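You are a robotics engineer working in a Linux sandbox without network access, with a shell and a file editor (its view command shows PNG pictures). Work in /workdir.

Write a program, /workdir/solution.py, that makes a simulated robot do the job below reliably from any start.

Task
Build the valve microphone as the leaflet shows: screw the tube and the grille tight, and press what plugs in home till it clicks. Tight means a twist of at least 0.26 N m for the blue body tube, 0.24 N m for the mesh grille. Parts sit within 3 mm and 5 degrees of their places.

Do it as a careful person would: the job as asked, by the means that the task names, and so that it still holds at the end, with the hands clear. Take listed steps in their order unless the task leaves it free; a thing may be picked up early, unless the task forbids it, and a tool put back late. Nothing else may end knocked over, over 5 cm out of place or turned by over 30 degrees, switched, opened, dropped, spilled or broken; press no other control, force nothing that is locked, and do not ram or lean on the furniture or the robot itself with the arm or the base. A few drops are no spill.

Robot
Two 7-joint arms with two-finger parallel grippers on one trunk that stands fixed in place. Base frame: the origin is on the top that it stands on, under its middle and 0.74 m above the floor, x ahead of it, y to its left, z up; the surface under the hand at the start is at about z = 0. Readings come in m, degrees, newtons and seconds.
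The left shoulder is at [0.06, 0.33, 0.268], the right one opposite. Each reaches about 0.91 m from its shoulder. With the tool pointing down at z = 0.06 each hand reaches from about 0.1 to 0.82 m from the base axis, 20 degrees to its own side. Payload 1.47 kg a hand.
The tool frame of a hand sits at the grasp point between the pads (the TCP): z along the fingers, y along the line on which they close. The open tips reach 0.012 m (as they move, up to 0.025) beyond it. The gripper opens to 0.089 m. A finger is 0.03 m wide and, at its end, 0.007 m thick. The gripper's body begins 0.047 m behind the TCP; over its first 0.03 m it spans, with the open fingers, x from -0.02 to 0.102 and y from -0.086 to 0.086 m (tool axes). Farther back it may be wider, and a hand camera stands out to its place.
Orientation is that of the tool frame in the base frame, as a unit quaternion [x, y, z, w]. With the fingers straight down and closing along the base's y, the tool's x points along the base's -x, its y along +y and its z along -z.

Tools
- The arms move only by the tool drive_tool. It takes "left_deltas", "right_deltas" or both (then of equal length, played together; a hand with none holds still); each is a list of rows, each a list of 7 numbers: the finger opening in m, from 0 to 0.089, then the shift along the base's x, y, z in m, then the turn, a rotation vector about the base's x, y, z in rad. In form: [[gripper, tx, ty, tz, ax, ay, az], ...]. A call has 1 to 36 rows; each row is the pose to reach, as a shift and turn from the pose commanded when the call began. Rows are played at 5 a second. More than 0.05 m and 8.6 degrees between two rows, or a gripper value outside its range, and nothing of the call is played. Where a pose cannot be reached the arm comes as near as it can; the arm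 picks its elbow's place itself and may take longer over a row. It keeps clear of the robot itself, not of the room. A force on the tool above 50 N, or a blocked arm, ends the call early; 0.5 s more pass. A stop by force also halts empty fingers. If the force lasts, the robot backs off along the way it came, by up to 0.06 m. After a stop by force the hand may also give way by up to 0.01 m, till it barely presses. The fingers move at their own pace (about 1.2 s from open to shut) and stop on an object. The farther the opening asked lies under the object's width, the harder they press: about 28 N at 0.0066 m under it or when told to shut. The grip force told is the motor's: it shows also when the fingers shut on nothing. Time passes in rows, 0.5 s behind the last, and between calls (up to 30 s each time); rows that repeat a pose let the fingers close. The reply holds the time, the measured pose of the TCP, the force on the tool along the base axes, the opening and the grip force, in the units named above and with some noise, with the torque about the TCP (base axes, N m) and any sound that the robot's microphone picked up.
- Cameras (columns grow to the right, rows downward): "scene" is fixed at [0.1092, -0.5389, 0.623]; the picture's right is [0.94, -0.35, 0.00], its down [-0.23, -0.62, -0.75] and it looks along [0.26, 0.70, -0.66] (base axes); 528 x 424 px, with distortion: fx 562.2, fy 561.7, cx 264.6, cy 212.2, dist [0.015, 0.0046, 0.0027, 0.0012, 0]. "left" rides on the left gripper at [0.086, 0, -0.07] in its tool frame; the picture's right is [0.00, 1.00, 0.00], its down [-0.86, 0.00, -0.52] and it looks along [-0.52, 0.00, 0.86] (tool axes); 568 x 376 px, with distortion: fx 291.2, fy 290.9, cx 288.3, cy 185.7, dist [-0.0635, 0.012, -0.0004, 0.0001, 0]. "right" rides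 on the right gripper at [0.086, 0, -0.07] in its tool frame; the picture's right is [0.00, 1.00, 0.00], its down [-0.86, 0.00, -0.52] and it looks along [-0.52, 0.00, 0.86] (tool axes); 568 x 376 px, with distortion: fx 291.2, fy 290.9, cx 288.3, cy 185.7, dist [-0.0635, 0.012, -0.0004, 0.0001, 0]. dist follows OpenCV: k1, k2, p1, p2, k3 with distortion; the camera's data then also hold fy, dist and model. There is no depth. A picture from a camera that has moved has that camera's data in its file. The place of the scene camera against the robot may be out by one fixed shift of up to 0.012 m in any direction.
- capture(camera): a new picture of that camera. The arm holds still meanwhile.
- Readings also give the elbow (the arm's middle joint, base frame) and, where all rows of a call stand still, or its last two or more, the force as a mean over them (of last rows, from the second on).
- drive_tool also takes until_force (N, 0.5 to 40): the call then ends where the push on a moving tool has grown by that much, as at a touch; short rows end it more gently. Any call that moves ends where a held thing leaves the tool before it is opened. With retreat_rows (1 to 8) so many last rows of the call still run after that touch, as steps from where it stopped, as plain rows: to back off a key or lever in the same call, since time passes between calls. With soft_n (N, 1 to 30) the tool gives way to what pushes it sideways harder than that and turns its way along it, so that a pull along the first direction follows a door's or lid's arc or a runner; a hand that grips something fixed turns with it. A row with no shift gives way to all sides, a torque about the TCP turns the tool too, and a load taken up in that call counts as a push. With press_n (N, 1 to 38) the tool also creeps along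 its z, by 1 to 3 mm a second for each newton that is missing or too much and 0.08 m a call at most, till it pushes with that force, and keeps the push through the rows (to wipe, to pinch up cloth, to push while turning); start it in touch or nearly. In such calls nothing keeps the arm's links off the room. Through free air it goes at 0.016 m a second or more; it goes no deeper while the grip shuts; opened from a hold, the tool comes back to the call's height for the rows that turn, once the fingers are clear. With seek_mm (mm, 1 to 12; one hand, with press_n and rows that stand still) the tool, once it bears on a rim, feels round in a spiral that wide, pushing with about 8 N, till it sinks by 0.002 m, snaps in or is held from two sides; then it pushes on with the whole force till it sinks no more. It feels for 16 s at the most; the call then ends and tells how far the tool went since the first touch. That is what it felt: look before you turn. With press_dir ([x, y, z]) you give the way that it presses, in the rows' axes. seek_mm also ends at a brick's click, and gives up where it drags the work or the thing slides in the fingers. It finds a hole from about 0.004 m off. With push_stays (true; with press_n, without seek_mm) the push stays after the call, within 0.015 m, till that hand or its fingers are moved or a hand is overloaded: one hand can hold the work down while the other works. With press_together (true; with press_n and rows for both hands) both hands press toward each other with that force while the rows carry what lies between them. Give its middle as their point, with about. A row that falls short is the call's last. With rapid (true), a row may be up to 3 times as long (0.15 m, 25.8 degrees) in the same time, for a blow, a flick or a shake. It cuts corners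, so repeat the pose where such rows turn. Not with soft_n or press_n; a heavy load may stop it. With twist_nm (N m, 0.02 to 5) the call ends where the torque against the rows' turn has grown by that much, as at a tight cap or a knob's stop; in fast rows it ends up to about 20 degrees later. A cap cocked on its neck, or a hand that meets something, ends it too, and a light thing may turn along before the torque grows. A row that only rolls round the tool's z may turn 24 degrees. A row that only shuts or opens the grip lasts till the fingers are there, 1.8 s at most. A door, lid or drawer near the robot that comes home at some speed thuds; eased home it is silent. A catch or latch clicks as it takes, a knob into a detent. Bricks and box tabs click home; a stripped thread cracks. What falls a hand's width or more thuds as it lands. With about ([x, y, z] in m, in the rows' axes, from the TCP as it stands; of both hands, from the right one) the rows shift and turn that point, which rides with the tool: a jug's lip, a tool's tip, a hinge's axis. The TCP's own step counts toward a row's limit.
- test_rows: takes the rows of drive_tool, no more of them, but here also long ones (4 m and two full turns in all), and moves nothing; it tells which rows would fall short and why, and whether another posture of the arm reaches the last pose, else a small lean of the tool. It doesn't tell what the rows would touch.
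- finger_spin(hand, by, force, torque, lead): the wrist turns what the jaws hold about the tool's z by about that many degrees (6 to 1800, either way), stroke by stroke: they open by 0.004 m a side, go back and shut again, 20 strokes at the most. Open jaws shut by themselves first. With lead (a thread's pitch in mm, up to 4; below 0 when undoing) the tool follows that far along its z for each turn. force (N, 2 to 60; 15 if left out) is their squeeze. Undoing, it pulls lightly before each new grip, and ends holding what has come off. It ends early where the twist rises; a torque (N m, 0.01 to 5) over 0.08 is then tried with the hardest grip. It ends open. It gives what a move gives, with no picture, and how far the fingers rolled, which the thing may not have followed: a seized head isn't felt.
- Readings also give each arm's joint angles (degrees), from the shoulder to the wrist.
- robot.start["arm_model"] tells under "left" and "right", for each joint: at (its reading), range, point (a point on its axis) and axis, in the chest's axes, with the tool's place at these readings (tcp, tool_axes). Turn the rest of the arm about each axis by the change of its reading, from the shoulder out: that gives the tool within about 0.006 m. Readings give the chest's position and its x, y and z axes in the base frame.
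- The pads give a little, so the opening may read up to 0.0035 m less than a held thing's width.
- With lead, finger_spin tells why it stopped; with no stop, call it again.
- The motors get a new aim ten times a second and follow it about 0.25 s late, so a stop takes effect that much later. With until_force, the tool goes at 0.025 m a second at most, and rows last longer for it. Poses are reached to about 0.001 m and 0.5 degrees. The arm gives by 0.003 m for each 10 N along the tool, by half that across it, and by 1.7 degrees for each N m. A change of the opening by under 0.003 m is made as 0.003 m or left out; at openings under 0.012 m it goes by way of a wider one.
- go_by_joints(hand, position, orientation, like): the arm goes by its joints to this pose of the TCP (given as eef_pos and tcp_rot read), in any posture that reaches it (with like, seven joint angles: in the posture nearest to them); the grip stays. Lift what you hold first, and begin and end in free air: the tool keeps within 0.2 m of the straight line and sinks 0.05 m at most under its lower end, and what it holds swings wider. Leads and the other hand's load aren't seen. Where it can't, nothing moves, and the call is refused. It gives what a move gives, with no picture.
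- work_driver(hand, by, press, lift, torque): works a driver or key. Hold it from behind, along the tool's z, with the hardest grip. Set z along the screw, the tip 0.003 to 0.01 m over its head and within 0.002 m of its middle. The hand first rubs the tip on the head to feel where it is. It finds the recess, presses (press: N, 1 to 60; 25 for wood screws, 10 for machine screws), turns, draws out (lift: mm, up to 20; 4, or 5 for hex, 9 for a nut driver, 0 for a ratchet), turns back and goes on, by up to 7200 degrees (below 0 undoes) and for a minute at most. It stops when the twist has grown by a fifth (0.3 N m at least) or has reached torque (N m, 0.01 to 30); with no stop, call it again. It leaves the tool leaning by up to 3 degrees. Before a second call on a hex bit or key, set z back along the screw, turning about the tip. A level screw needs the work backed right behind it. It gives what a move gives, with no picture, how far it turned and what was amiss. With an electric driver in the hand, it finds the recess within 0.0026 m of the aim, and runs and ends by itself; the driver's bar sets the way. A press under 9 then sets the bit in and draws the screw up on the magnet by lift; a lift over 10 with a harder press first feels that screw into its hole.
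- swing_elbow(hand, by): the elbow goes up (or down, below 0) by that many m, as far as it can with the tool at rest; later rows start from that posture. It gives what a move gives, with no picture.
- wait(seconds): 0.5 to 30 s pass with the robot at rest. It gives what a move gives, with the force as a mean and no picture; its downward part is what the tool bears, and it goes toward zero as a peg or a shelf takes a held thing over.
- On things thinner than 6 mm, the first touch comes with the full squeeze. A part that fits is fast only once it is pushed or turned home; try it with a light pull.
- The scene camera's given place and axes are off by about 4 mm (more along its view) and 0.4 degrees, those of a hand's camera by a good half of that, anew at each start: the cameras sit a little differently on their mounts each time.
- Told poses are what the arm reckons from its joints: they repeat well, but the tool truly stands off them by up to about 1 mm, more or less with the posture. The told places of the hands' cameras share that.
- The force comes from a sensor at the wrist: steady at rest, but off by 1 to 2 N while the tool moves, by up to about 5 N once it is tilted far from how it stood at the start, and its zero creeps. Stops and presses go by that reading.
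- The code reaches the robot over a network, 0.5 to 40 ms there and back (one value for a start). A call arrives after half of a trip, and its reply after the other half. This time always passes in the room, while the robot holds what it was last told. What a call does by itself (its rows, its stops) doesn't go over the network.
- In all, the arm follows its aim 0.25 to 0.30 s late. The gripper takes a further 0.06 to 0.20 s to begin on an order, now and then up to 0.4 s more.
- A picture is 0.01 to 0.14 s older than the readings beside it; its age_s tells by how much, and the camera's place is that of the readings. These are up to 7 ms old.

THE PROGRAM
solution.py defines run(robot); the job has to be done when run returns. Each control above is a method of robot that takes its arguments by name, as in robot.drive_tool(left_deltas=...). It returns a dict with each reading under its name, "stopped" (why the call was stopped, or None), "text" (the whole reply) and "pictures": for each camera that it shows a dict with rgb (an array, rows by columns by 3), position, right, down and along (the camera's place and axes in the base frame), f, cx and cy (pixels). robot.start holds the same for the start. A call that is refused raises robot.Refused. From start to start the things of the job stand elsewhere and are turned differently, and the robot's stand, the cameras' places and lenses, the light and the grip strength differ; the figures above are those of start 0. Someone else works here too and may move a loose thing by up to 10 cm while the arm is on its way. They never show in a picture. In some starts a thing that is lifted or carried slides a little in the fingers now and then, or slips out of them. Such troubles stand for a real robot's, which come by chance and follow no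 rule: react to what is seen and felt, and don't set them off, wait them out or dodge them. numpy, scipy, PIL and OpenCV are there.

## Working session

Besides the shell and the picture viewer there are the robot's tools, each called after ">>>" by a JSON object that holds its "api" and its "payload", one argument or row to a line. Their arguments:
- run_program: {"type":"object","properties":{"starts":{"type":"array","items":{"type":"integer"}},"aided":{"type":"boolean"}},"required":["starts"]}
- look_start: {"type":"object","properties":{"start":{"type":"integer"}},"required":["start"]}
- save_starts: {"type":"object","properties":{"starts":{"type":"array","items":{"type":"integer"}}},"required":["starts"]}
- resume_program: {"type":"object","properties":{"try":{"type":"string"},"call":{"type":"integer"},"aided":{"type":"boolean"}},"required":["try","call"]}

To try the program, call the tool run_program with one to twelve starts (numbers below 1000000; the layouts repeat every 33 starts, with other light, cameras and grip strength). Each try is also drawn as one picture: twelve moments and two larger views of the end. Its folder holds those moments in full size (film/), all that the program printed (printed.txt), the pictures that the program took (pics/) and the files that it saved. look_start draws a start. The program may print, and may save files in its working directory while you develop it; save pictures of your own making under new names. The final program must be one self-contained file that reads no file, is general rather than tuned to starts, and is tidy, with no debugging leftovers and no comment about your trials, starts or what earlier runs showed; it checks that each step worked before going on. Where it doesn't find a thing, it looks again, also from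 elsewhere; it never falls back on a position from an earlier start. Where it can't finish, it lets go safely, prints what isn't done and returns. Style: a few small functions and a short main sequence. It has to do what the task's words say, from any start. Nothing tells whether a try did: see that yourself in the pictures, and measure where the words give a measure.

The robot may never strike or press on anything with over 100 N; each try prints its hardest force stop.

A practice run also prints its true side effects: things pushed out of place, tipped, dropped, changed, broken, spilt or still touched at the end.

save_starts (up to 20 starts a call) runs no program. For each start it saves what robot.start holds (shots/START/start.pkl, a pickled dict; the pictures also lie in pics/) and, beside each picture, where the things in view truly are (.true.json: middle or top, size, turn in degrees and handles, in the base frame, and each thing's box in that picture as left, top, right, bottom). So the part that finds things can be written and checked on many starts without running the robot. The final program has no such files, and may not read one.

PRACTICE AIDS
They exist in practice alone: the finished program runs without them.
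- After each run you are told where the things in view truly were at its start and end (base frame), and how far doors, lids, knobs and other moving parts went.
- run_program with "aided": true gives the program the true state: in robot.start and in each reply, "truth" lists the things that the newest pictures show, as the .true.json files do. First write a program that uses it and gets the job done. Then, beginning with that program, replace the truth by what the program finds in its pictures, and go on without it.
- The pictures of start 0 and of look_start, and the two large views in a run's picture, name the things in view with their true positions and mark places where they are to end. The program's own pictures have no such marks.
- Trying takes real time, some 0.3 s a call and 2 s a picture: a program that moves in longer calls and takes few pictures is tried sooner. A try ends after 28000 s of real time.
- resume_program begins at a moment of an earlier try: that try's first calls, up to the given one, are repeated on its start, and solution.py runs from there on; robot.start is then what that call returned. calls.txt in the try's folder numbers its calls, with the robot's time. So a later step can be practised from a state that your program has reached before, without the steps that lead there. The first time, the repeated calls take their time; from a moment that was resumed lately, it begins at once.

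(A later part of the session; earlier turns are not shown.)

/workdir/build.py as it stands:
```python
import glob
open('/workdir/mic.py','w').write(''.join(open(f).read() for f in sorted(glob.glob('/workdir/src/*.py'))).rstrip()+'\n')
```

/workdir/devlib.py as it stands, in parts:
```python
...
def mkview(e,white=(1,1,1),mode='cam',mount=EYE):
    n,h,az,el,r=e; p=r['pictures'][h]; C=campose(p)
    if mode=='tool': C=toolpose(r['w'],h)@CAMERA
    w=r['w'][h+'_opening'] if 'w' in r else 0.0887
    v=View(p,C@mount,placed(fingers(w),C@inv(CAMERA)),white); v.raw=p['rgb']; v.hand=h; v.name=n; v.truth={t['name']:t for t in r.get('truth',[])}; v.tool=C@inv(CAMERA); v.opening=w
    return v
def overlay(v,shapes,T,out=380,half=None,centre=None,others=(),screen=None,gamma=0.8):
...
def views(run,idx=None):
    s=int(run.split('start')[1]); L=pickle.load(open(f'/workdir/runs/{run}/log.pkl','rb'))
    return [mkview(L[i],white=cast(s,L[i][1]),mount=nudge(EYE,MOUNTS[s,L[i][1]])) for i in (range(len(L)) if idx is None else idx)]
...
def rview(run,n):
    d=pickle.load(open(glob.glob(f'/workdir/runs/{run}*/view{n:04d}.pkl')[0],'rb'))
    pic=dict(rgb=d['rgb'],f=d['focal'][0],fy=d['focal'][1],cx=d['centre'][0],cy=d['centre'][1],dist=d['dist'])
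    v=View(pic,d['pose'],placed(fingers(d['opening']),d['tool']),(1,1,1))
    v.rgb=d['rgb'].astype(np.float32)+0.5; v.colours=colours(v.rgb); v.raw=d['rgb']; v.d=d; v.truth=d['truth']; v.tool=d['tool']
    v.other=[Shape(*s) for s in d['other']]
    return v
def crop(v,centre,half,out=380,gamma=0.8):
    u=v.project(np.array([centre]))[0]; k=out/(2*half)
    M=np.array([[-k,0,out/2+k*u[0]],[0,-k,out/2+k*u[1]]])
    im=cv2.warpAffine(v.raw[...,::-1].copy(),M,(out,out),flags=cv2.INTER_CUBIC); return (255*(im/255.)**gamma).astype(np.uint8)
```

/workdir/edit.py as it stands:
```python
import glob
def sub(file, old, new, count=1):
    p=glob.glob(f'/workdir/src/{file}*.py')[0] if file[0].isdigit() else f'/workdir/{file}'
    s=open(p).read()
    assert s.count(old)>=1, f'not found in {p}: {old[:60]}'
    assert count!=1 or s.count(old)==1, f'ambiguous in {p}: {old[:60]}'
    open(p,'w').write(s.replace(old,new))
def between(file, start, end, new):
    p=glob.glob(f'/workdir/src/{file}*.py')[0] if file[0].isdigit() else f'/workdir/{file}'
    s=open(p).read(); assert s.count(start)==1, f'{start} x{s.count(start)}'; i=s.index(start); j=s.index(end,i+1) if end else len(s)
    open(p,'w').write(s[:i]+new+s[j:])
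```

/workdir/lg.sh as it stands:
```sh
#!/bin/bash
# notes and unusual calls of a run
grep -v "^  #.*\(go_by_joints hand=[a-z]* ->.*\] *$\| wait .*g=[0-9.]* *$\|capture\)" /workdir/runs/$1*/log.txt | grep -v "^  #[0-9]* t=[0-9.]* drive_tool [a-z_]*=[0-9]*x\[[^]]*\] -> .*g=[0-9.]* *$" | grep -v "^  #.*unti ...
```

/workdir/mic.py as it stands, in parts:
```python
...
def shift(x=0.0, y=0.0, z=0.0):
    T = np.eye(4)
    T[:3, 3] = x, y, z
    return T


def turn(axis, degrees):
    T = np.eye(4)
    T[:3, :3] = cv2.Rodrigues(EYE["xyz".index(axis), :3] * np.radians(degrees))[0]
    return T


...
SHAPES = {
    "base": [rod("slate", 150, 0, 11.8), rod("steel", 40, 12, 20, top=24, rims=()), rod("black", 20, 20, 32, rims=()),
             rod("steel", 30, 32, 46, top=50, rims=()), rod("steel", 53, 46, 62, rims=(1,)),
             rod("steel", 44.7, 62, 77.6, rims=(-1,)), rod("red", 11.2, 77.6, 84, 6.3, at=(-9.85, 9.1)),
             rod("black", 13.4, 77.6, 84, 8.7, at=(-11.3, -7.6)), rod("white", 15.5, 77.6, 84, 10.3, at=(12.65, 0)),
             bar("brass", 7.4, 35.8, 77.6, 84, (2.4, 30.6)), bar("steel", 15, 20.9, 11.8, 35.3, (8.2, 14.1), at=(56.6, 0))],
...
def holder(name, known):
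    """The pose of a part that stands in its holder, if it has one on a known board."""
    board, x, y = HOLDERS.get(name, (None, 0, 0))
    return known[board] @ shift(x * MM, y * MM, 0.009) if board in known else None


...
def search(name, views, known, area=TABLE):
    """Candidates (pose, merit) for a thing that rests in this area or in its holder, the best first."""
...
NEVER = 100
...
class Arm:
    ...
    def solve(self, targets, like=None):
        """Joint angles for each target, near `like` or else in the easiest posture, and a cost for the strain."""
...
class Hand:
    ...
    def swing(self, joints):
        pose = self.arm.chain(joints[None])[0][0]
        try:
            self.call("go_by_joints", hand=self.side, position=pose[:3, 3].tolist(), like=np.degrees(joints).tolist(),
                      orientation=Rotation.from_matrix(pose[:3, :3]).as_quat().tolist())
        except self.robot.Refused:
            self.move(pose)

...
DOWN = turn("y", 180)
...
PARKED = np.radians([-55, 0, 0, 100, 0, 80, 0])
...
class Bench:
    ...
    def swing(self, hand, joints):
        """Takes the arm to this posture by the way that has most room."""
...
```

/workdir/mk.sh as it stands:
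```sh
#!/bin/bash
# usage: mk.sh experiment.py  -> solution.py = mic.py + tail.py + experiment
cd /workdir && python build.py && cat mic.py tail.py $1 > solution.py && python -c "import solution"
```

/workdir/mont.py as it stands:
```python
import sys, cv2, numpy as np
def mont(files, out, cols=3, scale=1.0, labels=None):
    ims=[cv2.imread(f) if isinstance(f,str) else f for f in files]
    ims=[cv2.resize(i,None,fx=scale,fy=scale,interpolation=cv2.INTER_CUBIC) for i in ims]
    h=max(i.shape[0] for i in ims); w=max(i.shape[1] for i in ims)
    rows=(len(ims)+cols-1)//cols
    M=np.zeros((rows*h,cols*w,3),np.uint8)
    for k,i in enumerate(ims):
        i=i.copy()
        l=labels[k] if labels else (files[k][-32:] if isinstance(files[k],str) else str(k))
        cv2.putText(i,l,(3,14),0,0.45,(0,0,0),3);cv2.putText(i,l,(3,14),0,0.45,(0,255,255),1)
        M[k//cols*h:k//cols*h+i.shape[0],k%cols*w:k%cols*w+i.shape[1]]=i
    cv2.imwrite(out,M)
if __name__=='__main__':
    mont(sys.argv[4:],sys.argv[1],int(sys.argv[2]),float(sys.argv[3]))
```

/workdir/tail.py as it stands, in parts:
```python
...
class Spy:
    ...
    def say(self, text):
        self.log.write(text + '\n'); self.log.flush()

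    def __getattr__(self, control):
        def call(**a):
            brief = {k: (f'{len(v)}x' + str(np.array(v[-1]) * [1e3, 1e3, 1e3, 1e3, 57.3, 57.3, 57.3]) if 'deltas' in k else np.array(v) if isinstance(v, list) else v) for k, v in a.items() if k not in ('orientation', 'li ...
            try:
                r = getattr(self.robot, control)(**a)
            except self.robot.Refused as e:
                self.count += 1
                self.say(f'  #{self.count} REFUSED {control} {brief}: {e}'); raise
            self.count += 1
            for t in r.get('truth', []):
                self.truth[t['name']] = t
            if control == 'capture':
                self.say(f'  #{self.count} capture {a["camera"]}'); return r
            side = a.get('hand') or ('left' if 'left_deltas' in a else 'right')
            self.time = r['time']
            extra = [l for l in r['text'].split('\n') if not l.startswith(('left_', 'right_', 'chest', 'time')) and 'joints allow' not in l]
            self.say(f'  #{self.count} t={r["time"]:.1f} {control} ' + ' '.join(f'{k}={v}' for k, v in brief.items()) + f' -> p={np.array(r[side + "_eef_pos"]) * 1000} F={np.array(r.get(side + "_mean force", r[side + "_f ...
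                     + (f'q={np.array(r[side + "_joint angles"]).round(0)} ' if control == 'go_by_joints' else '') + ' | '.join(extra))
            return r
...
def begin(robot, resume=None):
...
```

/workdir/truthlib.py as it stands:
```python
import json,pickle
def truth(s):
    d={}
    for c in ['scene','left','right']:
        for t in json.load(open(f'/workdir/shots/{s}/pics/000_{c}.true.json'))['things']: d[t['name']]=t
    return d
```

View /workdir/start0/pics/000_scene.png

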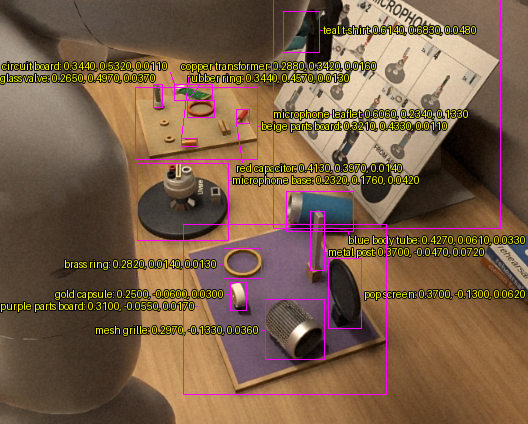

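```bash
cd /workdir && ./lg.sh 014 300; ls runs/014_start0 | head -80
```

```text
found base 0.74
found beige board 0.55
found purple board 0.51
found tube 0.65
found pop screen 0.75
found post 0.59
found grille 0.70
found circuit board 0.79
found rubber ring 0.85
found brass ring 0.72
found capsule 1.17
found capacitor 0.79
found transformer 0.78
found valve 0.43
== CHECKPOINT 38 transformer cpu=26
pick transformer left 1.42 1.00
seen transformer 0.73 c=[288.1 341.7  16.1] tilt=89.9 c=[287.7 342.1  16.5] tilt=91.7 TRUE [288. 342.  16.] tilt=90 yaw=74.0
seen transformer 0.65 c=[288.1 341.6  16.2] tilt=90.3 c=[288.1 341.7  16.1] tilt=89.9 TRUE [288. 342.  16.] tilt=90 yaw=74.0
in hand transformer 0.62 c=[296.7 339.   64.5] tilt=87.8 c=[297.6 338.6  64.9] tilt=90.2 TRUE [298. 339.  65.] tilt=90 yaw=74.0
hand over transformer -0.07 1.68 [0.4  0.2  0.07]
route 3.68
sight load [0.66 0.68 0.47 0.65 0.4 ] [-0.99 -0.1   1.71] [ 0.04 -0.24  0.15] [1.4  1.61 2.07]
in hand transformer 0.58 c=[391.3 178.5  64.5] tilt=40.0 c=[391.1 178.4  64.4] tilt=38.3 TRUE [390. 177.  65.] tilt=40 yaw=48.0
== CHECKPOINT 80 held cpu=29
seat transformer [0. 0. 0.]
relate transformer [0.5  0.6  0.77 0.62] [ 0.69 -0.05 -1.11] [ 0.01 -1.05  0.  ] [ 0.62 -0.73 -0.82] [ 0.17  0.02 -0.88] [ 1.89 -1.39 -0.15] c=[218.6 172.6 107.2] tilt=1.0 TRUE [219. 173. 107.] tilt=1 yaw=-114.0
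relate transformer [0.57 0.64 0.55 0.63] [-0.22  0.17  0.75] [-0.02  0.42 -0.  ] [ 0.1  -0.24 -0.31] [ 0.04  0.03 -0.01] [ 1.94 -1.63 -0.45] c=[219.3 170.2 101.5] tilt=0.6 TRUE [219. 171. 103.] tilt=1 yaw=-115.0
== CHECKPOINT 100 presented cpu=32
  #101 t=186.6 drive_tool right_deltas=10x[0. 0. 0. 0. 0. 0. 0.] press_n=8 seek_mm=3 -> p=[219.2 168.6 121.5] F=[-1.06 -0.44  7.43] M=[0.09 0.06 0.  ] w=13.6 g=28.0 the right tool went since the first touch: [0.0002, -0.0008, -0.0018]
  #102 t=188.7 drive_tool right_deltas=8x[0. 0. 0. 0. 0. 0. 0.] press_n=8 -> p=[219.2 168.6 121.4] F=[-1.71  1.87  7.59] M=[0.08 0.09 0.01] w=13.6 g=28.2 
  #103 t=190.9 drive_tool right_deltas=8x[0. 0. 0. 0. 0. 0. 0.] press_n=12 -> p=[219.3 168.8 121.3] F=[-2.33 -0.07 11.49] M=[0.01 0.1  0.02] w=13.6 g=27.8 
  #104 t=193.0 drive_tool right_deltas=8x[0. 0. 0. 0. 0. 0. 0.] press_n=16 -> p=[218.9 169.2 120.1] F=[-3.07 -1.63 14.85] M=[0.01 0.11 0.06] w=13.6 g=28.5 heard: snap
['stopped', 'text', 'time', 'left_eef_pos', 'left_tcp_rot', 'left_force', 'left_mean force', 'left_torque', 'left_opening', 'left_finger_force', 'left_joint angles', 'left_elbow', 'right_eef_pos', 'right_tcp_rot', 'right_force', 'right_mean force', 'right_torque', 'right_opening', 'right_finger_forc
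pressed transformer c=[219.3 171.6  88.8] tilt=1.0 TRUE [219. 172.  92.] tilt=1 yaw=-111.0
left transformer c=[219.2 170.8  90.6] tilt=0.2 TRUE [219. 172.  92.] tilt=0 yaw=-111.0
== CHECKPOINT 111 capacitor cpu=32
pick capacitor left 0.43 0.00
route -17.40
seen capacitor 0.77 c=[413.3 396.4  14.8] tilt=91.8 c=[412.9 397.1  14.7] tilt=91.0 TRUE [413. 397.  14.] tilt=90 yaw=138.0
seen capacitor 0.77 c=[413.2 396.4  15.1] tilt=92.5 c=[413.3 396.4  14.8] tilt=91.8 TRUE [413. 397.  14.] tilt=90 yaw=138.0
in hand capacitor 0.37 c=[414.9 398.   65.1] tilt=92.8 c=[414.9 397.9  65. ] tilt=92.5 TRUE [415. 398.  64.] tilt=90 yaw=138.0
hand over capacitor -1.00 1.86 [0.34 0.2  0.08]
route -3.21
sight load [0.44 0.57 0.41 0.63 0.36] [-0.82 -0.24  0.39] [-0.   -0.95  0.18] [ 0.45 -0.19 -0.02]
in hand capacitor 0.60 c=[322.1 185.5  69.8] tilt=50.0 c=[322.5 185.7  69.5] tilt=51.5 TRUE [322. 187.  69.] tilt=50 yaw=27.0
== CHECKPOINT 159 held cpu=37
seat capacitor [0. 0. 0.]
  #161 REFUSED go_by_joints {'hand': 'right'}: it found no way there; nothing moved
  #163 REFUSED go_by_joints {'hand': 'right'}: it found no way there; nothing moved
  #164 t=273.8 drive_tool right_deltas=9x[  0.   -31.83  10.18  -0.     2.08  26.   -42.57] -> p=[269.  174.7 220.2] F=[ 0.1 -0.3  1.1] M=[0.04 0.11 0.09] w=10.9 g=27.4 right hand out of reach, approached as far as the arm can: row 6 (row 6: the arm would meet the other arm; short by 0.004 m and 6.0
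  #165 REFUSED go_by_joints {'hand': 'right'}: it found no way there; nothing moved
  #166 t=274.6 drive_tool right_deltas=11x[  0.   -43.35  13.32  -0.2  -10.2   39.7  -48.43] -> p=[268.9 174.7 220. ] F=[ 0.  -0.4  1.1] M=[0.06 0.1  0.1 ] w=10.9 g=27.6 right hand out of reach, approached as far as the arm can: row 1 (row 1: the arm would meet the robot's body; short by 0.004 m and
relate capacitor [0.42 0.6  0.57 0.63] [-1.23  0.12  1.67] [-0.11  0.17  0.  ] [-0.06 -0.16 -0.08] [-0.02  0.05 -0.13] [ 1.81 -0.68 -0.64] c=[225.1 185.3 132.7] tilt=0.3 TRUE [226. 186. 132.] tilt=1 yaw=-99.0
relate capacitor [0.57 0.57 0.82 0.59] [0.03 0.16 1.27] [-0.12 -0.69  0.  ] [0.12 0.03 0.17] [ 0.06 -0.02  0.12] [ 1.91 -0.78 -0.51] c=[225.3 186.2 108.2] tilt=0.7 TRUE [226. 187. 109.] tilt=1 yaw=-99.0
== CHECKPOINT 182 presented cpu=40
  #183 t=310.1 drive_tool right_deltas=10x[0. 0. 0. 0. 0. 0. 0.] press_n=8 seek_mm=3 -> p=[226.1 186.4 134.7] F=[0.   0.47 7.59] M=[0.06 0.01 0.  ] w=10.9 g=27.6 the right tool went since the first touch: [0.0001, -0.0026, -0.0065]
  #184 t=312.3 drive_tool right_deltas=8x[0. 0. 0. 0. 0. 0. 0.] press_n=8 -> p=[226.3 186.6 134.6] F=[-0.31  2.98  7.73] M=[0.   0.04 0.  ] w=10.9 g=28.1 
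  #185 t=314.4 drive_tool right_deltas=8x[0. 0. 0. 0. 0. 0. 0.] press_n=12 -> p=[226.3 186.9 133.5] F=[-0.74  1.56 10.9 ] M=[-0.09  0.07  0.1 ] w=10.9 g=28.1 heard: snap
['stopped', 'text', 'time', 'left_eef_pos', 'left_tcp_rot', 'left_force', 'left_mean force', 'left_torque', 'left_opening', 'left_finger_force', 'left_joint angles', 'left_elbow', 'right_eef_pos', 'right_tcp_rot', 'right_force', 'right_mean force', 'right_torque', 'right_opening', 'right_finger_forc
pressed capacitor c=[225.6 184.3  96.5] tilt=0.2 TRUE [225. 186.  99.] tilt=3 yaw=-96.0
left capacitor c=[225.  186.3  97.9] tilt=0.3 TRUE [225. 187.  99.] tilt=0 yaw=-95.0
== CHECKPOINT 192 valve cpu=40
pick valve right 17.57 2.38
seen valve 0.23 c=[521.7  88.5   8.1] tilt=90.4 c=[520.6  91.3   8.1] tilt=89.5 TRUE [265. 497.  37.] tilt=0 yaw=-94.0
calls.txt
film
film.png
log.txt
pics
printed.txt
solution.py
state100.pkl
state111.pkl
state159.pkl
state182.pkl
state192.pkl
state38.pkl
state80.pkl
view0009.pkl
view0016.pkl
view0019.pkl
view0028.pkl
view0035.pkl
view0038.pkl
view0046.pkl
view0049.pkl
view0055.pkl
view0060.pkl
view0066.pkl
view0069.pkl
view0076.pkl
view0088.pkl
view0090.pkl
view0094.pkl
view0096.pkl
view0106.pkl
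view0111.pkl
view0123.pkl
view0126.pkl
view0132.pkl
view0140.pkl
view0146.pkl
view0149.pkl
view0156.pkl
view0170.pkl
view0172.pkl
view0176.pkl
view0178.pkl
view0187.pkl
view0192.pkl
view0201.pkl
```

```bash
cd /workdir && export OMP_NUM_THREADS=1 OPENBLAS_NUM_THREADS=1 && python build.py && cat > t26.py <<'E'
from devlib import *
st=pickle.load(open('runs/014_start0/state38.pkl','rb'))
V=[rview('014',n) for n in (9,16,19,28,35,38)]
known={k:v for k,v in st['places'].items() if k!='valve'}
res=search('valve',V,known)
for T,m in res: print(m,T[:3,3],T[2,2])
H=holder('valve',known); print(H[:3,3])
ims=[]
for v in V[3:]:
    ims.append(crop(v,H[:3,3]+[0,0,0.025],45,300))
for v in V[3:]:
    ims.append(overlay(v,SHAPES['valve'],H,300,45,H[:3,3]+[0,0,0.025]))
mont(ims,'v/a.png',3,1,['']*9)
E
python t26.py
```

```text
0.4464175590795556 [0.26 0.5  0.01] 0.9999938798894686
0.2821481111768368 [0.52 0.12 0.01] -0.02456136197121794
0.21580331440198722 [0.26 0.5  0.  ] 0.9746500726902545
0.06240115785606418 [ 0.51 -0.43  0.  ] 0.9993995622587605
-0.03649528867440925 [ 0.39 -0.58  0.  ] 0.8487002245832854
[0.27 0.5  0.01]
```

View /workdir/v/a.png

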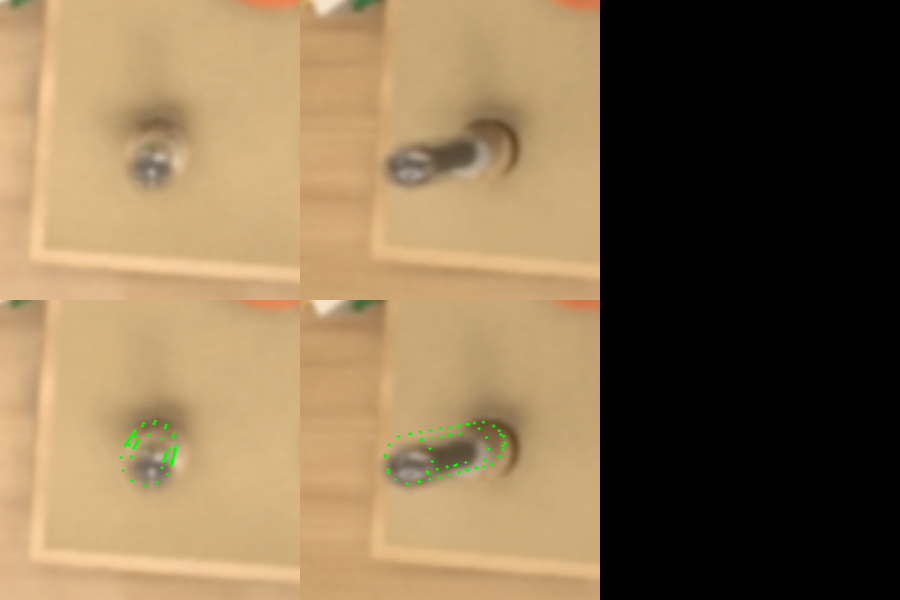

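```bash
cd /workdir && export OMP_NUM_THREADS=1 OPENBLAS_NUM_THREADS=1 && cat learn.py t10.py && cat > t27.py <<'E'
from devlib import *
ims=[]
for run in ('004_start0','005_start0','005_start1'):
    L=pickle.load(open(f'runs/{run}/log.pkl','rb'))
    for e in L:
        if 'valve' in e[0]:
            v=mkview(e); t=v.truth.get('glass valve')
            if t: ims.append(crop(v,np.array(t['centre']),60,240))
for s in range(11):
    V=[v for v in views(f'007_start{s}') if v.name=='survey']
    tr={}
    for v in V: tr.update(v.truth)
    c=np.array(tr['glass valve']['centre'])
    v=min(V,key=lambda v:norm(v.pose[:2,3]-c[:2]))
    ims.append(crop(v,c,35,240))
print(len(ims))
mont(ims,'v/a.png',6,1,['']*30)
E
python t27.py
```

```text
import pickle,numpy as np,glob,textwrap
from scipy.cluster.vq import kmeans2
rng=np.random.default_rng(0)
def dens(X,w,m,s): return w/(s.prod(1)*15.75)*np.exp(-0.5*(((X[:,None]-m)/s)**2).sum(2))
def em(X,K,bg,floor):
    best=None
    for seed in range(4):
        m=kmeans2(X*[1,1,.25],K,minit='++',seed=seed)[0]/[1,1,.25]; s=np.tile(X.std(0),(K,1))*0.6; w=np.ones(K)/K
        for it in range(60):
            r=dens(X,w,m,s); tot=r.sum(1)+bg; r=r/tot[:,None]; n=r.sum(0)+1e-6
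            m=r.T@X/n[:,None]; s=np.sqrt(np.array([r[:,k]@(X-m[k])**2/n[k] for k in range(K)])+np.array(floor)**2*0.5); w=n/n.sum()
        ll=np.log(tot).mean()
        if best is None or ll>best[0]: best=(ll,w,m,s)
    return best[1:]
D={}
for f in sorted(glob.glob('paint*.pkl')):
    for k,L in pickle.load(open(f,'rb')).items(): D.setdefault(k,[]).extend(L)
def pool(k,n=12000):
    X=np.concatenate([x[rng.integers(len(x),size=min(60,3*len(x)))] for *_,x in D[k] if len(x)]) if k not in('wood','beige','purple') else np.concatenate([x for *_,x in D[k]])
    return X[rng.permutation(len(X))[:n]].astype(float)
P={}
for k,n in (('wood',3),('beige',2),('purple',2)):
    T=pool(k,20000); P[k]=em(T[T[:,0]<0.48],n,0.02,[.015,.015,.12])
table=lambda X:sum(dens(X,*P[g]).sum(1) for g in('wood','beige','purple'))/2
K=dict(slate=2,steel=3,red=2,black=2,white=2,brass=3,copper=3,gold=2,glass=2,core=1,green=3,rubber=2,blue=3,ivory=2,foil=3,mesh=2)
for k in K:
    X=pool(k); share=0.02 if k=='steel' else 0.15
    P[k]=em(X,K[k],0.004+share*table(X),[.04,.05,.2])
lines=[]
for k,(w,m,s) in P.items():
    rows=[str([int(round(v*100)) for v in np.r_[w[i],m[i],s[i]]]) for i in np.argsort(-w)]
    head=f'    "{k}": ['
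    lines.append(head+(',\n'+' '*len(head)).join(', '.join(rows[i:i+3]) for i in range(0,len(rows),3))+'],')
out='''

# ---------------------------------------------------------------- colours

WOOD = [0.26, 0.39, 4.8]
# Each paint is a mixture of tones: share, mean colour and its spread, all in hundredths.
PAINTS = {
'''+'\n'.join(lines)+'\n}\n\n\n'
open('src/15_paints.py','w').write(out); print(out)
from devlib import *
from truthlib import truth
from collections import defaultdict
def samples(v,things,D,tag):
    allsh=[s for sh,T in things.values() for s in placed(sh,T)]
    solid=Solid(allsh+v.fingers); clear=Solid([s for s in allsh if s.paint!='glass']+v.fingers); eye=v.pose[:3,3]
    for name,(sh,T) in things.items():
        if not v.shows(v.project(T[None,:3,3]),-40)[0]: continue
        e=Sight(v,sh,inv(v.pose)@T,v.fingers,2).at
        for s in placed(sh,T):
            p=skin(s,max(0.001,s.half.max()/14)); u=v.project(p); k=v.shows(u); p,u=p[k],u[k]
            if not len(p): continue
            so=clear if s.paint=='core' else solid; k=~so.hides(p,eye)&(so.distance(p)>-0.00005); u=u[k]
            if len(e) and len(u): u=u[norm(u[:,None]-e[None],axis=2).min(1)>(1.3 if s.paint not in('gold','brass','rubber') else 0.9)]
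            if len(u): D[s.paint].append((name,tag,sample(v.colours,u)))
def table(v,things,tr,D,tag):
    u=np.random.rand(2500,2)*(v.size-8)+4; p=v.ground(u,0.004)
    k=(p[:,0]>0.14)&(p[:,0]<0.42)&(p[:,1]>-0.45)&(p[:,1]<tr['beige parts board']['centre'][1]+0.2)
    solid=Solid([s._replace(half=s.half+0.004,bore=s.bore*0) for sh,T in things.values() for s in placed(sh,T)]+[s._replace(half=s.half+0.012) for s in v.fingers])
    k[k]=~solid.hides(p[k],v.pose[:3,3])
    for g in ('beige','purple'):
        t=tr[g+' parts board']; q=abs(apply(inv(shift(*t['centre'][:2],0)@turn('z',t['yaw']+90)),v.ground(u,0.009)))[:,:2]-[0.105,0.105 if g=='beige' else 0.125]
        on=k&(q.max(1)<-0.009); k&=q.max(1)>0.006
        if on.any(): D[g].append((g,tag,sample(v.colours,u[on])))
    if k.any(): D['wood'].append(('wood',tag,sample(v.colours,u[k])))
if __name__=='__main__':
    R=pickle.load(open('poses7.pkl','rb')); D=defaultdict(list)
    for s in range(11):
        V=views(f'007_start{s}')
        for i,v in enumerate(V):
            things={n:(BASE if n=='base' else SHAPES[n],T) for n,(T,idx,f) in R[s].items() if i in idx and f.mean()>(0.2 if n in('post','pop screen') else 0.345)}
            samples(v,things,D,s)
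            allt={n:(BASE if n=='base' else SHAPES[n],T) for n,(T,idx,f) in R[s].items()}
            for g in ('beige','purple'):
                t=truth(s)[g+' parts board']; allt[g]=(SHAPES[g+' board'][1 if g=='beige' else 2:],shift(*t['centre'][:2],0)@turn('z',t['yaw']+90))
            table(v,allt,truth(s),D,s)
    pickle.dump(dict(D),open('paint7.pkl','wb'))
    ims=[];lab=[]
    for k,L in D.items():
        X=np.concatenate([x for *_,x in L]); row=[]
        for a,b,ra,rb in ((0,1,(-1,1.5),(-1,1.5)),(2,0,(2,6),(-1,1.5))):
            H=np.histogram2d(X[:,b],X[:,a],bins=170,range=[rb,ra])[0][::-1]; row.append(cv2.applyColorMap((np.log1p(H)/np.log1p(H.max())*255).astype(np.uint8),cv2.COLORMAP_INFERNO))
        ims.append(np.hstack(row)); lab.append(f'{k} {len(X)}')

17
```

View /workdir/v/a.png

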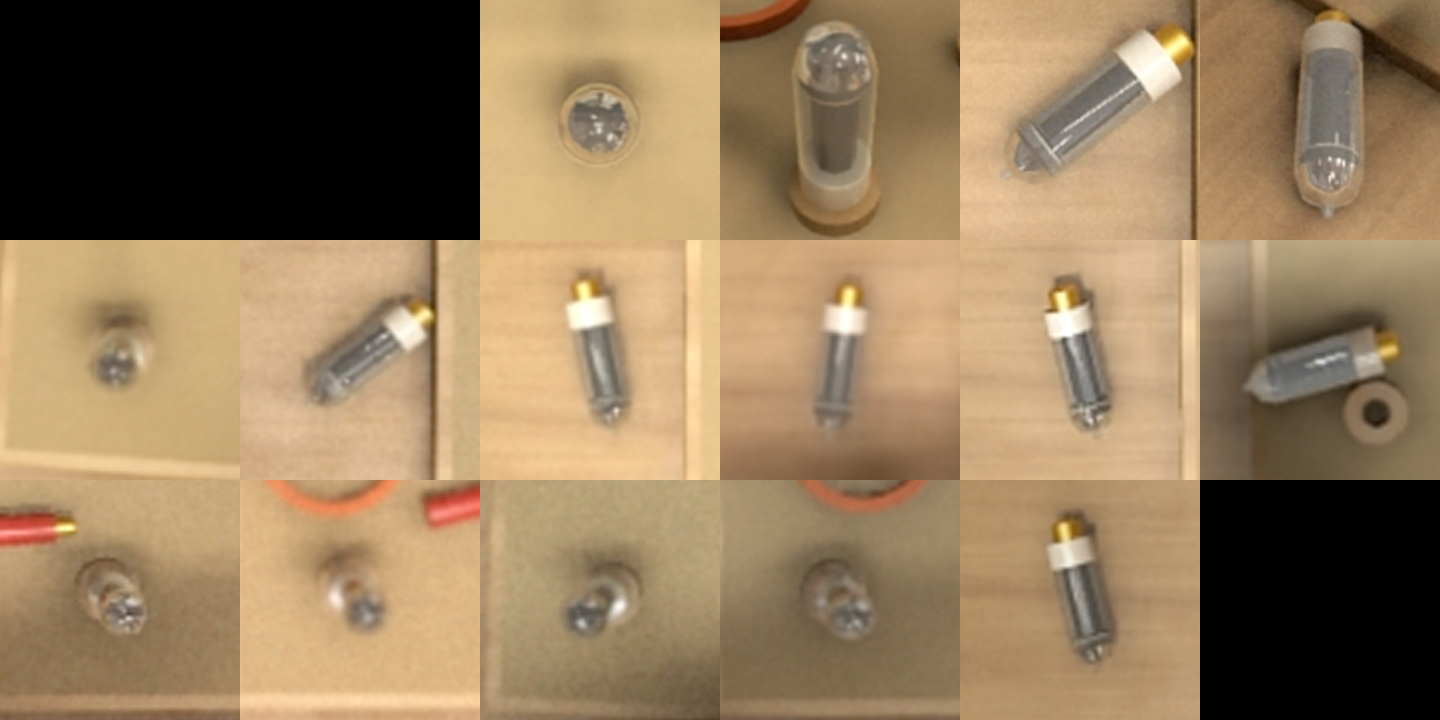

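```bash
cd /workdir && sed -n '/CHECKPOINT 80/,/CHECKPOINT 100/p;/CHECKPOINT 111/,/CHECKPOINT 182/p' runs/014_start0/log.txt | grep -v capture | sed 's/F=\[[^]]*\] M=\[[^]]*\]//' | cut -c1-330
```

```text
== CHECKPOINT 80 held cpu=29
seat transformer [0. 0. 0.]
route 23.55
  #81 t=147.7 go_by_joints hand=right -> p=[380.7 162.  169.8]  w=13.6 g=27.9 q=[ 57.  11.   3. 131.  20.  -0. 159.] 
  #82 t=150.1 go_by_joints hand=right -> p=[299.8 166.  169.4]  w=13.6 g=28.1 q=[ 57.   8.   7. 125.  10.  28.  75.] 
  #83 t=152.3 go_by_joints hand=right -> p=[218.2 171.2 169.5]  w=13.6 g=27.8 q=[ 70.  13.   2. 112.  -1.  54.  -2.] 
  #84 t=153.2 go_by_joints hand=right -> p=[218.4 170.7 137.5]  w=13.6 g=27.4 q=[ 70.  15.   3. 114.  -1.  49.  -2.] 
route 13.86
  #85 t=157.8 go_by_joints hand=left -> p=[275.5 229.7 119.9]  w=25.5 g=0.1 q=[ 10.  21.   1. 124.  14. 100. -87.] 
  #86 t=158.5 go_by_joints hand=left -> p=[276.1 229.7 112.7]  w=25.5 g=0.1 q=[ 10.  22.   1. 124.  14.  99. -87.] 
  #87 t=159.5 wait seconds=0.5 -> p=[218.5 170.9 137.8]  w=13.6 g=28.5 
  #89 t=160.6 wait seconds=0.5 -> p=[218.5 170.9 137.8]  w=13.6 g=28.3 
relate transformer [0.5  0.6  0.77 0.62] [ 0.69 -0.05 -1.11] [ 0.01 -1.05  0.  ] [ 0.62 -0.73 -0.82] [ 0.17  0.02 -0.88] [ 1.89 -1.39 -0.15] c=[218.6 172.6 107.2] tilt=1.0 TRUE [219. 173. 107.] tilt=1 yaw=-114.0
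  #91 t=161.8 drive_tool right_deltas=2x[ 0.    0.32 -2.23 -1.82  1.16 -0.29 -0.78] -> p=[219.1 169.  136.2]  w=13.6 g=28.2 
  #92 t=162.7 drive_tool right_deltas=2x[ 0.   -0.28 -0.32 -3.22 -0.02  0.1   0.05] -> p=[218.8 168.  132.7]  w=13.6 g=28.0 
  #93 t=163.8 wait seconds=0.5 -> p=[218.8 168.1 132.8]  w=13.6 g=28.3 
  #95 t=164.8 wait seconds=0.5 -> p=[218.8 168.1 132.8]  w=13.6 g=27.9 
relate transformer [0.57 0.64 0.55 0.63] [-0.22  0.17  0.75] [-0.02  0.42 -0.  ] [ 0.1  -0.24 -0.31] [ 0.04  0.03 -0.01] [ 1.94 -1.63 -0.45] c=[219.3 170.2 101.5] tilt=0.6 TRUE [219. 171. 103.] tilt=1 yaw=-115.0
  #97 t=166.2 drive_tool right_deltas=3x[ 0.    0.01  0.72 -2.36 -0.37  0.25  0.03] -> p=[218.7 168.9 130.1]  w=13.6 g=27.7 
  #98 t=167.1 drive_tool right_deltas=2x[ 0.    0.07 -0.05  0.2   0.01 -0.28  0.01] -> p=[218.6 168.9 129.9]  w=13.6 g=27.5 
  #99 t=168.1 drive_tool right_deltas=2x[ 0.    0.13 -0.05  0.32  0.05  0.01  0.02] -> p=[218.7 169.1 131. ]  w=13.6 g=27.6 
  #100 t=169.0 drive_tool right_deltas=2x[ 0.    0.07 -0.17 -0.34  0.05  0.01  0.02] -> p=[218.6 169.  130.9]  w=13.6 g=27.9 
== CHECKPOINT 100 presented cpu=32
== CHECKPOINT 111 capacitor cpu=32
pick capacitor left 0.43 0.00
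route -17.40
  #112 t=203.2 go_by_joints hand=right -> p=[452.3   1.1 216.9]  w=20.7 g=0.0 q=[ 39.   7.   1. 111.  -0.  60.  -2.] 
  #113 t=204.5 go_by_joints hand=right -> p=[ 559.6 -256.4  254.7]  w=20.7 g=0.0 q=[  8.   5.   0. 107.   0.  66.  -1.] 
  #114 t=205.8 go_by_joints hand=right -> p=[ 513.4 -526.6  293.4]  w=20.7 g=0.0 q=[ -8.   2. -16. 104.   0.  73.  -1.] 
  #115 t=208.3 go_by_joints hand=right -> p=[ 335.8 -721.7  330.5]  w=20.7 g=0.0 q=[-24.  -0. -31. 100.   0.  80.   0.] 
  #116 t=210.4 go_by_joints hand=right -> p=[ 335.4 -722.7  330.5]  w=20.7 g=0.0 q=[-24.   0. -31. 100.   0.  80.  -0.] 
route 28.21
  #117 t=211.5 go_by_joints hand=left -> p=[276.3 230.2 170.2]  w=25.5 g=0.1 q=[  9.  15.   1. 122.  14. 107. -86.] 
  #118 t=212.8 go_by_joints hand=left -> p=[342.4 310.8 169.7]  w=25.5 g=0.1 q=[   2.   -4.   -4.  131.    6.   85. -114.] 
  #119 t=214.2 go_by_joints hand=left -> p=[407.9 392.2 169.3]  w=25.5 g=0.0 q=[  -8.  -18.   -2.  145.    0.   54. -141.] 
  #120 t=215.1 go_by_joints hand=left -> p=[408.  391.7 114.6]  w=25.5 g=0.0 q=[  -8.  -11.   -2.  149.    0.   43. -141.] 
  #121 t=216.3 drive_tool left_deltas=3x[22.5  0.   0.   0.   0.   0.   0. ] -> p=[408.  391.6 114.6]  w=22.8 g=0.1 
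  #122 t=217.3 wait seconds=0.5 -> p=[ 335.4 -722.7  330.5]  w=20.7 g=0.0 
seen capacitor 0.77 c=[413.3 396.4  14.8] tilt=91.8 c=[412.9 397.1  14.7] tilt=91.0 TRUE [413. 397.  14.] tilt=90 yaw=138.0
  #124 t=218.4 drive_tool left_deltas=2x[ 22.5    0.18  -1.05 -49.26  -0.44   0.3   -0.45] -> p=[408.5 390.9  65.8]  w=22.8 g=0.1 
  #125 t=219.5 wait seconds=0.5 -> p=[ 335.4 -722.7  330.5]  w=20.7 g=0.2 
seen capacitor 0.77 c=[413.2 396.4  15.1] tilt=92.5 c=[413.3 396.4  14.8] tilt=91.8 TRUE [413. 397.  14.] tilt=90 yaw=138.0
  #127 t=220.4 drive_tool left_deltas=1x[22.5  -0.1   0.25 -9.8  -0.72  0.71  0.06] -> p=[407.9 390.9  56. ]  w=22.8 g=0.0 
  #128 t=223.4 drive_tool left_deltas=12x[ 22.5   -0.18  -0.82 -20.18   0.08   0.06   0.06] until_force=5 -> p=[407.6 390.   35.9]  w=22.8 g=0.1 
  #129 t=225.2 drive_tool left_deltas=3x[0. 0. 0. 0. 0. 0. 0.] -> p=[407.6 389.9  35.8]  w=10.9 g=28.1 
  #130 t=227.1 drive_tool left_deltas=7x[ 0.    1.41  1.73 49.95  0.    0.    0.  ] -> p=[409.3 391.5  85.8]  w=10.9 g=27.9 
  #131 t=228.1 wait seconds=0.5 -> p=[ 335.4 -722.7  330.5]  w=20.7 g=0.2 
in hand capacitor 0.37 c=[414.9 398.   65.1] tilt=92.8 c=[414.9 397.9  65. ] tilt=92.5 TRUE [415. 398.  64.] tilt=90 yaw=138.0
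hand over capacitor -1.00 1.86 [0.34 0.2  0.08]
route 24.89
  #133 t=230.4 go_by_joints hand=left -> p=[409.3 390.8 120.2]  w=10.9 g=27.6 q=[  -8.  -11.   -3.  148.    2.   45. -143.] 
  #134 t=232.5 go_by_joints hand=left -> p=[384.7 328.9 119.6]  w=10.9 g=27.8 q=[ -9.  -6.   3. 141.  11.  62. -74.] 
  #135 t=234.6 go_by_joints hand=left -> p=[360.3 265.7 120.4]  w=10.9 g=27.8 q=[ -8.   2.   7. 134.  19.  75.  -6.] 
  #136 t=236.7 go_by_joints hand=left -> p=[335.8 203.1 120.4]  w=10.9 g=28.0 q=[  1.  12.   1. 129.  28.  86.  61.] 
  #137 t=237.5 go_by_joints hand=left -> p=[335.5 202.8  75.7]  w=10.9 g=28.6 q=[  2.  18.   2. 130.  28.  80.  58.] 
  #138 t=238.7 drive_tool right_deltas=3x[22.5  0.   0.   0.   0.   0.   0. ] -> p=[ 335.5 -722.7  330.5]  w=20.7 g=0.0 
  #139 t=239.7 wait seconds=0.5 -> p=[ 335.5 -722.7  330.5]  w=20.7 g=0.1 
route -3.21
  #141 t=241.5 go_by_joints hand=right -> p=[ 579.5 -638.8  359.5]  w=20.7 g=0.1 q=[-10.   1. -16. 109. -35.  40. -24.] 
  #142 t=243.8 go_by_joints hand=right -> p=[ 677.4 -212.5  358.6]  w=20.7 g=0.1 q=[  5.   2.  -1. 118. -70.  -1. -47.] 
  #143 t=246.1 go_by_joints hand=right -> p=[316.9  96.3 270.6]  w=20.7 g=0.0 q=[  20.    3.   15.  127. -106.  -40.  -70.] 
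  #144 t=247.8 go_by_joints hand=right -> p=[316.6  95.9 139. ]  w=20.7 g=0.1 q=[  34.   18.    1.  142.  -68.  -42. -117.] 
  #145 t=248.8 wait seconds=0.5 -> p=[316.8  95.9 139. ]  w=20.7 g=0.1 
  #147 t=250.8 drive_tool right_deltas=3x[ 22.5    1.89  44.34 -33.64   0.    -0.    -0.  ] -> p=[318.2 140.7 106.2]  w=20.7 g=0.1 
  #148 t=251.8 wait seconds=0.5 -> p=[318.2 140.6 106.1]  w=20.7 g=0.0 
sight load [0.44 0.57 0.41 0.63 0.36] [-0.82 -0.24  0.39] [-0.   -0.95  0.18] [ 0.45 -0.19 -0.02]
  #150 t=252.7 drive_tool right_deltas=1x[22.5   1.31  6.97 -5.91 -0.84  0.35  0.29] -> p=[319.  147.8  99.6]  w=20.7 g=0.0 
  #151 t=255.1 drive_tool right_deltas=9x[22.5   1.14 11.49 -8.75  0.   -0.01 -0.22] until_force=5 -> p=[319.2 159.1  91.1]  w=20.7 g=0.1 
  #152 t=256.6 drive_tool right_deltas=3x[0. 0. 0. 0. 0. 0. 0.] -> p=[320.  158.9  91.1]  w=10.9 g=27.4 
  #153 t=258.2 drive_tool left_deltas=3x[22.9  0.   0.   0.   0.   0.   0. ] -> p=[335.5 203.2  75.8]  w=22.8 g=0.1 
  #154 t=259.9 drive_tool left_deltas=6x[22.9  39.56 26.21 36.72  0.    0.    0.  ] -> p=[374.7 229.9 113.1]  w=22.8 g=0.1 
  #155 t=260.9 wait seconds=0.5 -> p=[320.1 158.9  91. ]  w=10.9 g=28.0 
in hand capacitor 0.60 c=[322.1 185.5  69.8] tilt=50.0 c=[322.5 185.7  69.5] tilt=51.5 TRUE [322. 187.  69.] tilt=50 yaw=27.0
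route 24.81
  #157 t=263.3 go_by_joints hand=left -> p=[445.9 474.1 194.8]  w=22.8 g=0.0 q=[-26.   9.  -2. 110.  13.  84.  30.] 
  #158 t=264.6 go_by_joints hand=left -> p=[333.6 722.5 331.7]  w=22.8 g=0.0 q=[-40.  -0. -16. 100.   0.  80.  -0.] 
  #159 t=266.4 go_by_joints hand=left -> p=[334.4 723.1 331.5]  w=22.8 g=0.1 q=[-40.   0. -16. 100.   0.  80.  -0.] 
== CHECKPOINT 159 held cpu=37
seat capacitor [0. 0. 0.]
route 15.78
  #160 t=268.4 go_by_joints hand=right -> p=[319.8 158.7 220.5]  w=10.9 g=28.7 q=[ 29.  14.  13. 122. -96. -32. -78.] 
  #161 REFUSED go_by_joints {'hand': 'right'}: it found no way there; nothing moved
  #162 t=270.8 drive_tool right_deltas=9x[  0.   -31.31   9.83  -0.5    5.08  15.51 -47.77] -> p=[288.9 168.1 220. ]  w=10.9 g=28.3 
  #163 REFUSED go_by_joints {'hand': 'right'}: it found no way there; nothing moved
  #164 t=273.8 drive_tool right_deltas=9x[  0.   -31.83  10.18  -0.     2.08  26.   -42.57] -> p=[269.  174.7 220.2]  w=10.9 g=27.4 right hand out of reach, approached as far as the arm can: row 6 (row 6: the arm would meet the other arm; short by 0.004 m and 6.0 degrees)
  #165 REFUSED go_by_joints {'hand': 'right'}: it found no way there; nothing moved
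  #166 t=274.6 drive_tool right_deltas=11x[  0.   -43.35  13.32  -0.2  -10.2   39.7  -48.43] -> p=[268.9 174.7 220. ]  w=10.9 g=27.6 right hand out of reach, approached as far as the arm can: row 1 (row 1: the arm would meet the robot's body; short by 0.004 m and 6.0 degrees)
  #167 t=277.7 go_by_joints hand=right -> p=[225.5 188.4 168.7]  w=10.9 g=27.9 q=[ 71.  19.   2. 102.  -1.  61. -17.] 
route 23.17
  #168 t=281.9 go_by_joints hand=left -> p=[258.4 261.1 124. ]  w=22.8 g=0.2 q=[ -4.  14.   0. 134.  19.  96. -85.] 
  #169 t=282.9 wait seconds=0.5 -> p=[225.6 188.2 168.4]  w=10.9 g=27.6 
  #171 t=283.9 wait seconds=0.5 -> p=[225.6 188.2 168.4]  w=10.9 g=27.4 
relate capacitor [0.42 0.6  0.57 0.63] [-1.23  0.12  1.67] [-0.11  0.17  0.  ] [-0.06 -0.16 -0.08] [-0.02  0.05 -0.13] [ 1.81 -0.68 -0.64] c=[225.1 185.3 132.7] tilt=0.3 TRUE [226. 186. 132.] tilt=1 yaw=-99.0
  #173 t=285.1 drive_tool right_deltas=2x[ 0.    0.04  0.98  1.48 -0.06  0.24 -0.3 ] -> p=[226.1 189.  170.2]  w=10.9 g=27.8 
  #174 t=286.5 drive_tool right_deltas=4x[  0.    -0.48   0.27 -25.32  -0.22  -0.24   0.2 ] -> p=[225.8 189.2 145. ]  w=10.9 g=28.2 
  #175 t=287.5 wait seconds=0.5 -> p=[225.8 189.3 145.3]  w=10.9 g=28.1 
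  #177 t=288.6 wait seconds=0.5 -> p=[225.8 189.3 145.2]  w=10.9 g=27.7 
relate capacitor [0.57 0.57 0.82 0.59] [0.03 0.16 1.27] [-0.12 -0.69  0.  ] [0.12 0.03 0.17] [ 0.06 -0.02  0.12] [ 1.91 -0.78 -0.51] c=[225.3 186.2 108.2] tilt=0.7 TRUE [226. 187. 109.] tilt=1 yaw=-99.0
  #179 t=289.9 drive_tool right_deltas=3x[ 0.   -0.21 -0.5  -1.84  0.93  0.24  0.3 ] -> p=[225.1 188.6 142.6]  w=10.9 g=28.1 
  #180 t=290.9 drive_tool right_deltas=2x[ 0.    0.3   0.12  0.46 -0.08 -0.   -0.11] -> p=[224.9 188.4 143.8]  w=10.9 g=28.2 
  #181 t=291.8 drive_tool right_deltas=2x[ 0.    0.42  0.24 -0.26 -0.08 -0.   -0.11] -> p=[226.1 189.2 143.8]  w=10.9 g=27.6 
  #182 t=292.8 drive_tool right_deltas=2x[ 0.   -0.3  -0.24 -0.26 -0.08 -0.   -0.11] -> p=[225.9 188.8 143.3]  w=10.9 g=27.5 
== CHECKPOINT 182 presented cpu=40
```

```bash
cd /workdir && python - <<'E'
import pickle,numpy as np
np.set_printoptions(precision=3,suppress=True,linewidth=200)
s=pickle.load(open('shots/0/start.pkl','rb'))
m=s['arm_model']['right']
for k in m: print(k,np.array(m[k]).tolist())
E
sed -n 1,400p runs/014_start0/calls.txt | sed -n 158,168p | cut -c1-600
```

```text
at [46.64, 7.25, 4.57, 91.91, -0.57, 80.83, -128.69]
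range [[-175.0, 175.0], [-116.0, 118.0], [-175.0, 175.0], [-3.0, 181.0], [-175.0, 175.0], [-95.0, 178.0], [-175.0, 175.0]]
point [[0.06, -0.33, 0.0], [0.06, -0.33, 0.0], [0.0854, -0.3031, 0.2907], [0.118, -0.2625, 0.2841], [0.3379, 0.0104, 0.3062], [0.3379, 0.0104, 0.3062], [0.3854, 0.0697, 0.2093]]
axis [[0.0, 0.0, 1.0], [-0.7271, 0.6866, 0.0], [0.0866, 0.0917, 0.992], [-0.7791, 0.6269, 0.0101], [0.6177, 0.7702, -0.1588], [-0.7801, 0.6257, 0.0002], [0.0002, 0.0007, -1.0]]
slides [False, False, False, False, False, False, False]
tcp [0.3855, 0.0698, 0.0595]
tool_axes [[-1.0, 0.0007, -0.0002], [0.0007, 1.0, 0.0007], [0.0002, 0.0007, -1.0]]
158 264.6 s go_by_joints
159 266.4 s go_by_joints
160 268.4 s go_by_joints
161 270.8 s drive_tool
162 273.8 s drive_tool
163 274.6 s drive_tool
164 277.7 s go_by_joints
165 281.9 s go_by_joints
166 282.9 s wait
167 282.9 s capture
168 283.9 s wait
```

```bash
cd /workdir && export OMP_NUM_THREADS=1 OPENBLAS_NUM_THREADS=1 && python - <<'E'
from edit import *
sub('tail.py',"""                self.count += 1
                self.say(f'  #{self.count} REFUSED""","""                self.say(f'  #{self.count} REFUSED""")
sub('tail.py',"""            side = a.get('hand') or""","""            if control == 'test_rows':
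                return r
            side = a.get('hand') or""")
sub('tail.py',"""(f'q={np.array(r[side + "_joint angles"]).round(0)} ' if""","""(f'q={np.array(r[side + "_joint angles"]).round(0)} dq={np.abs(np.array(r[side + "_joint angles"]) - a["like"]).max():.0f} ' if""")
E
cat > e3.py <<'E'


def run(robot):
    bench = begin(robot)
    left, right = bench.hands
    left.swing(PARKED)
    out = []
    for z in (0.15, 0.3):
        for y in (-0.2, -0.1, 0, 0.1, 0.2, 0.3):
            for roll, tilt in ((0, 0), (180, 0), (90, 0), (180, -45), (0, -45)):
                T = shift(0.36, y, z + 0.05) @ turn('y', tilt) @ turn('z', roll) @ DOWN
                q, strain = right.arm.solve(T[None])
                if strain[0] >= NEVER: continue
                high = right.arm.solve((shift(z=0.3 - z) @ T)[None], q[0])[0][0]
                if z < 0.2:
                    continue
                try:
                    right.call('go_by_joints', hand='right', position=T[:3, 3].tolist(), like=np.degrees(q[0]).tolist(), orientation=Rotation.from_matrix(T[:3, :3]).as_quat().tolist())
                except robot.Refused as e:
                    print('refused', y, roll, tilt); continue
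                for dz in (0, -0.15, -0.28):
                    rows = [[0.03, 0, 0, dz, 0, 0, 0]] + [[0.03, -0.01 * k, 0, dz, 0, 0, 0] for k in range(1, 36)]
                    r = robot.test_rows(right_deltas=rows)
                    out.append((y, roll, tilt, dz, right.pose, right.joints, r['text']))
    pickle.dump(out, open('probe.pkl', 'wb'))
    print(out[0][-1]); print(out[20][-1])
E
./mk.sh e3.py
```

```text
(no output)
```

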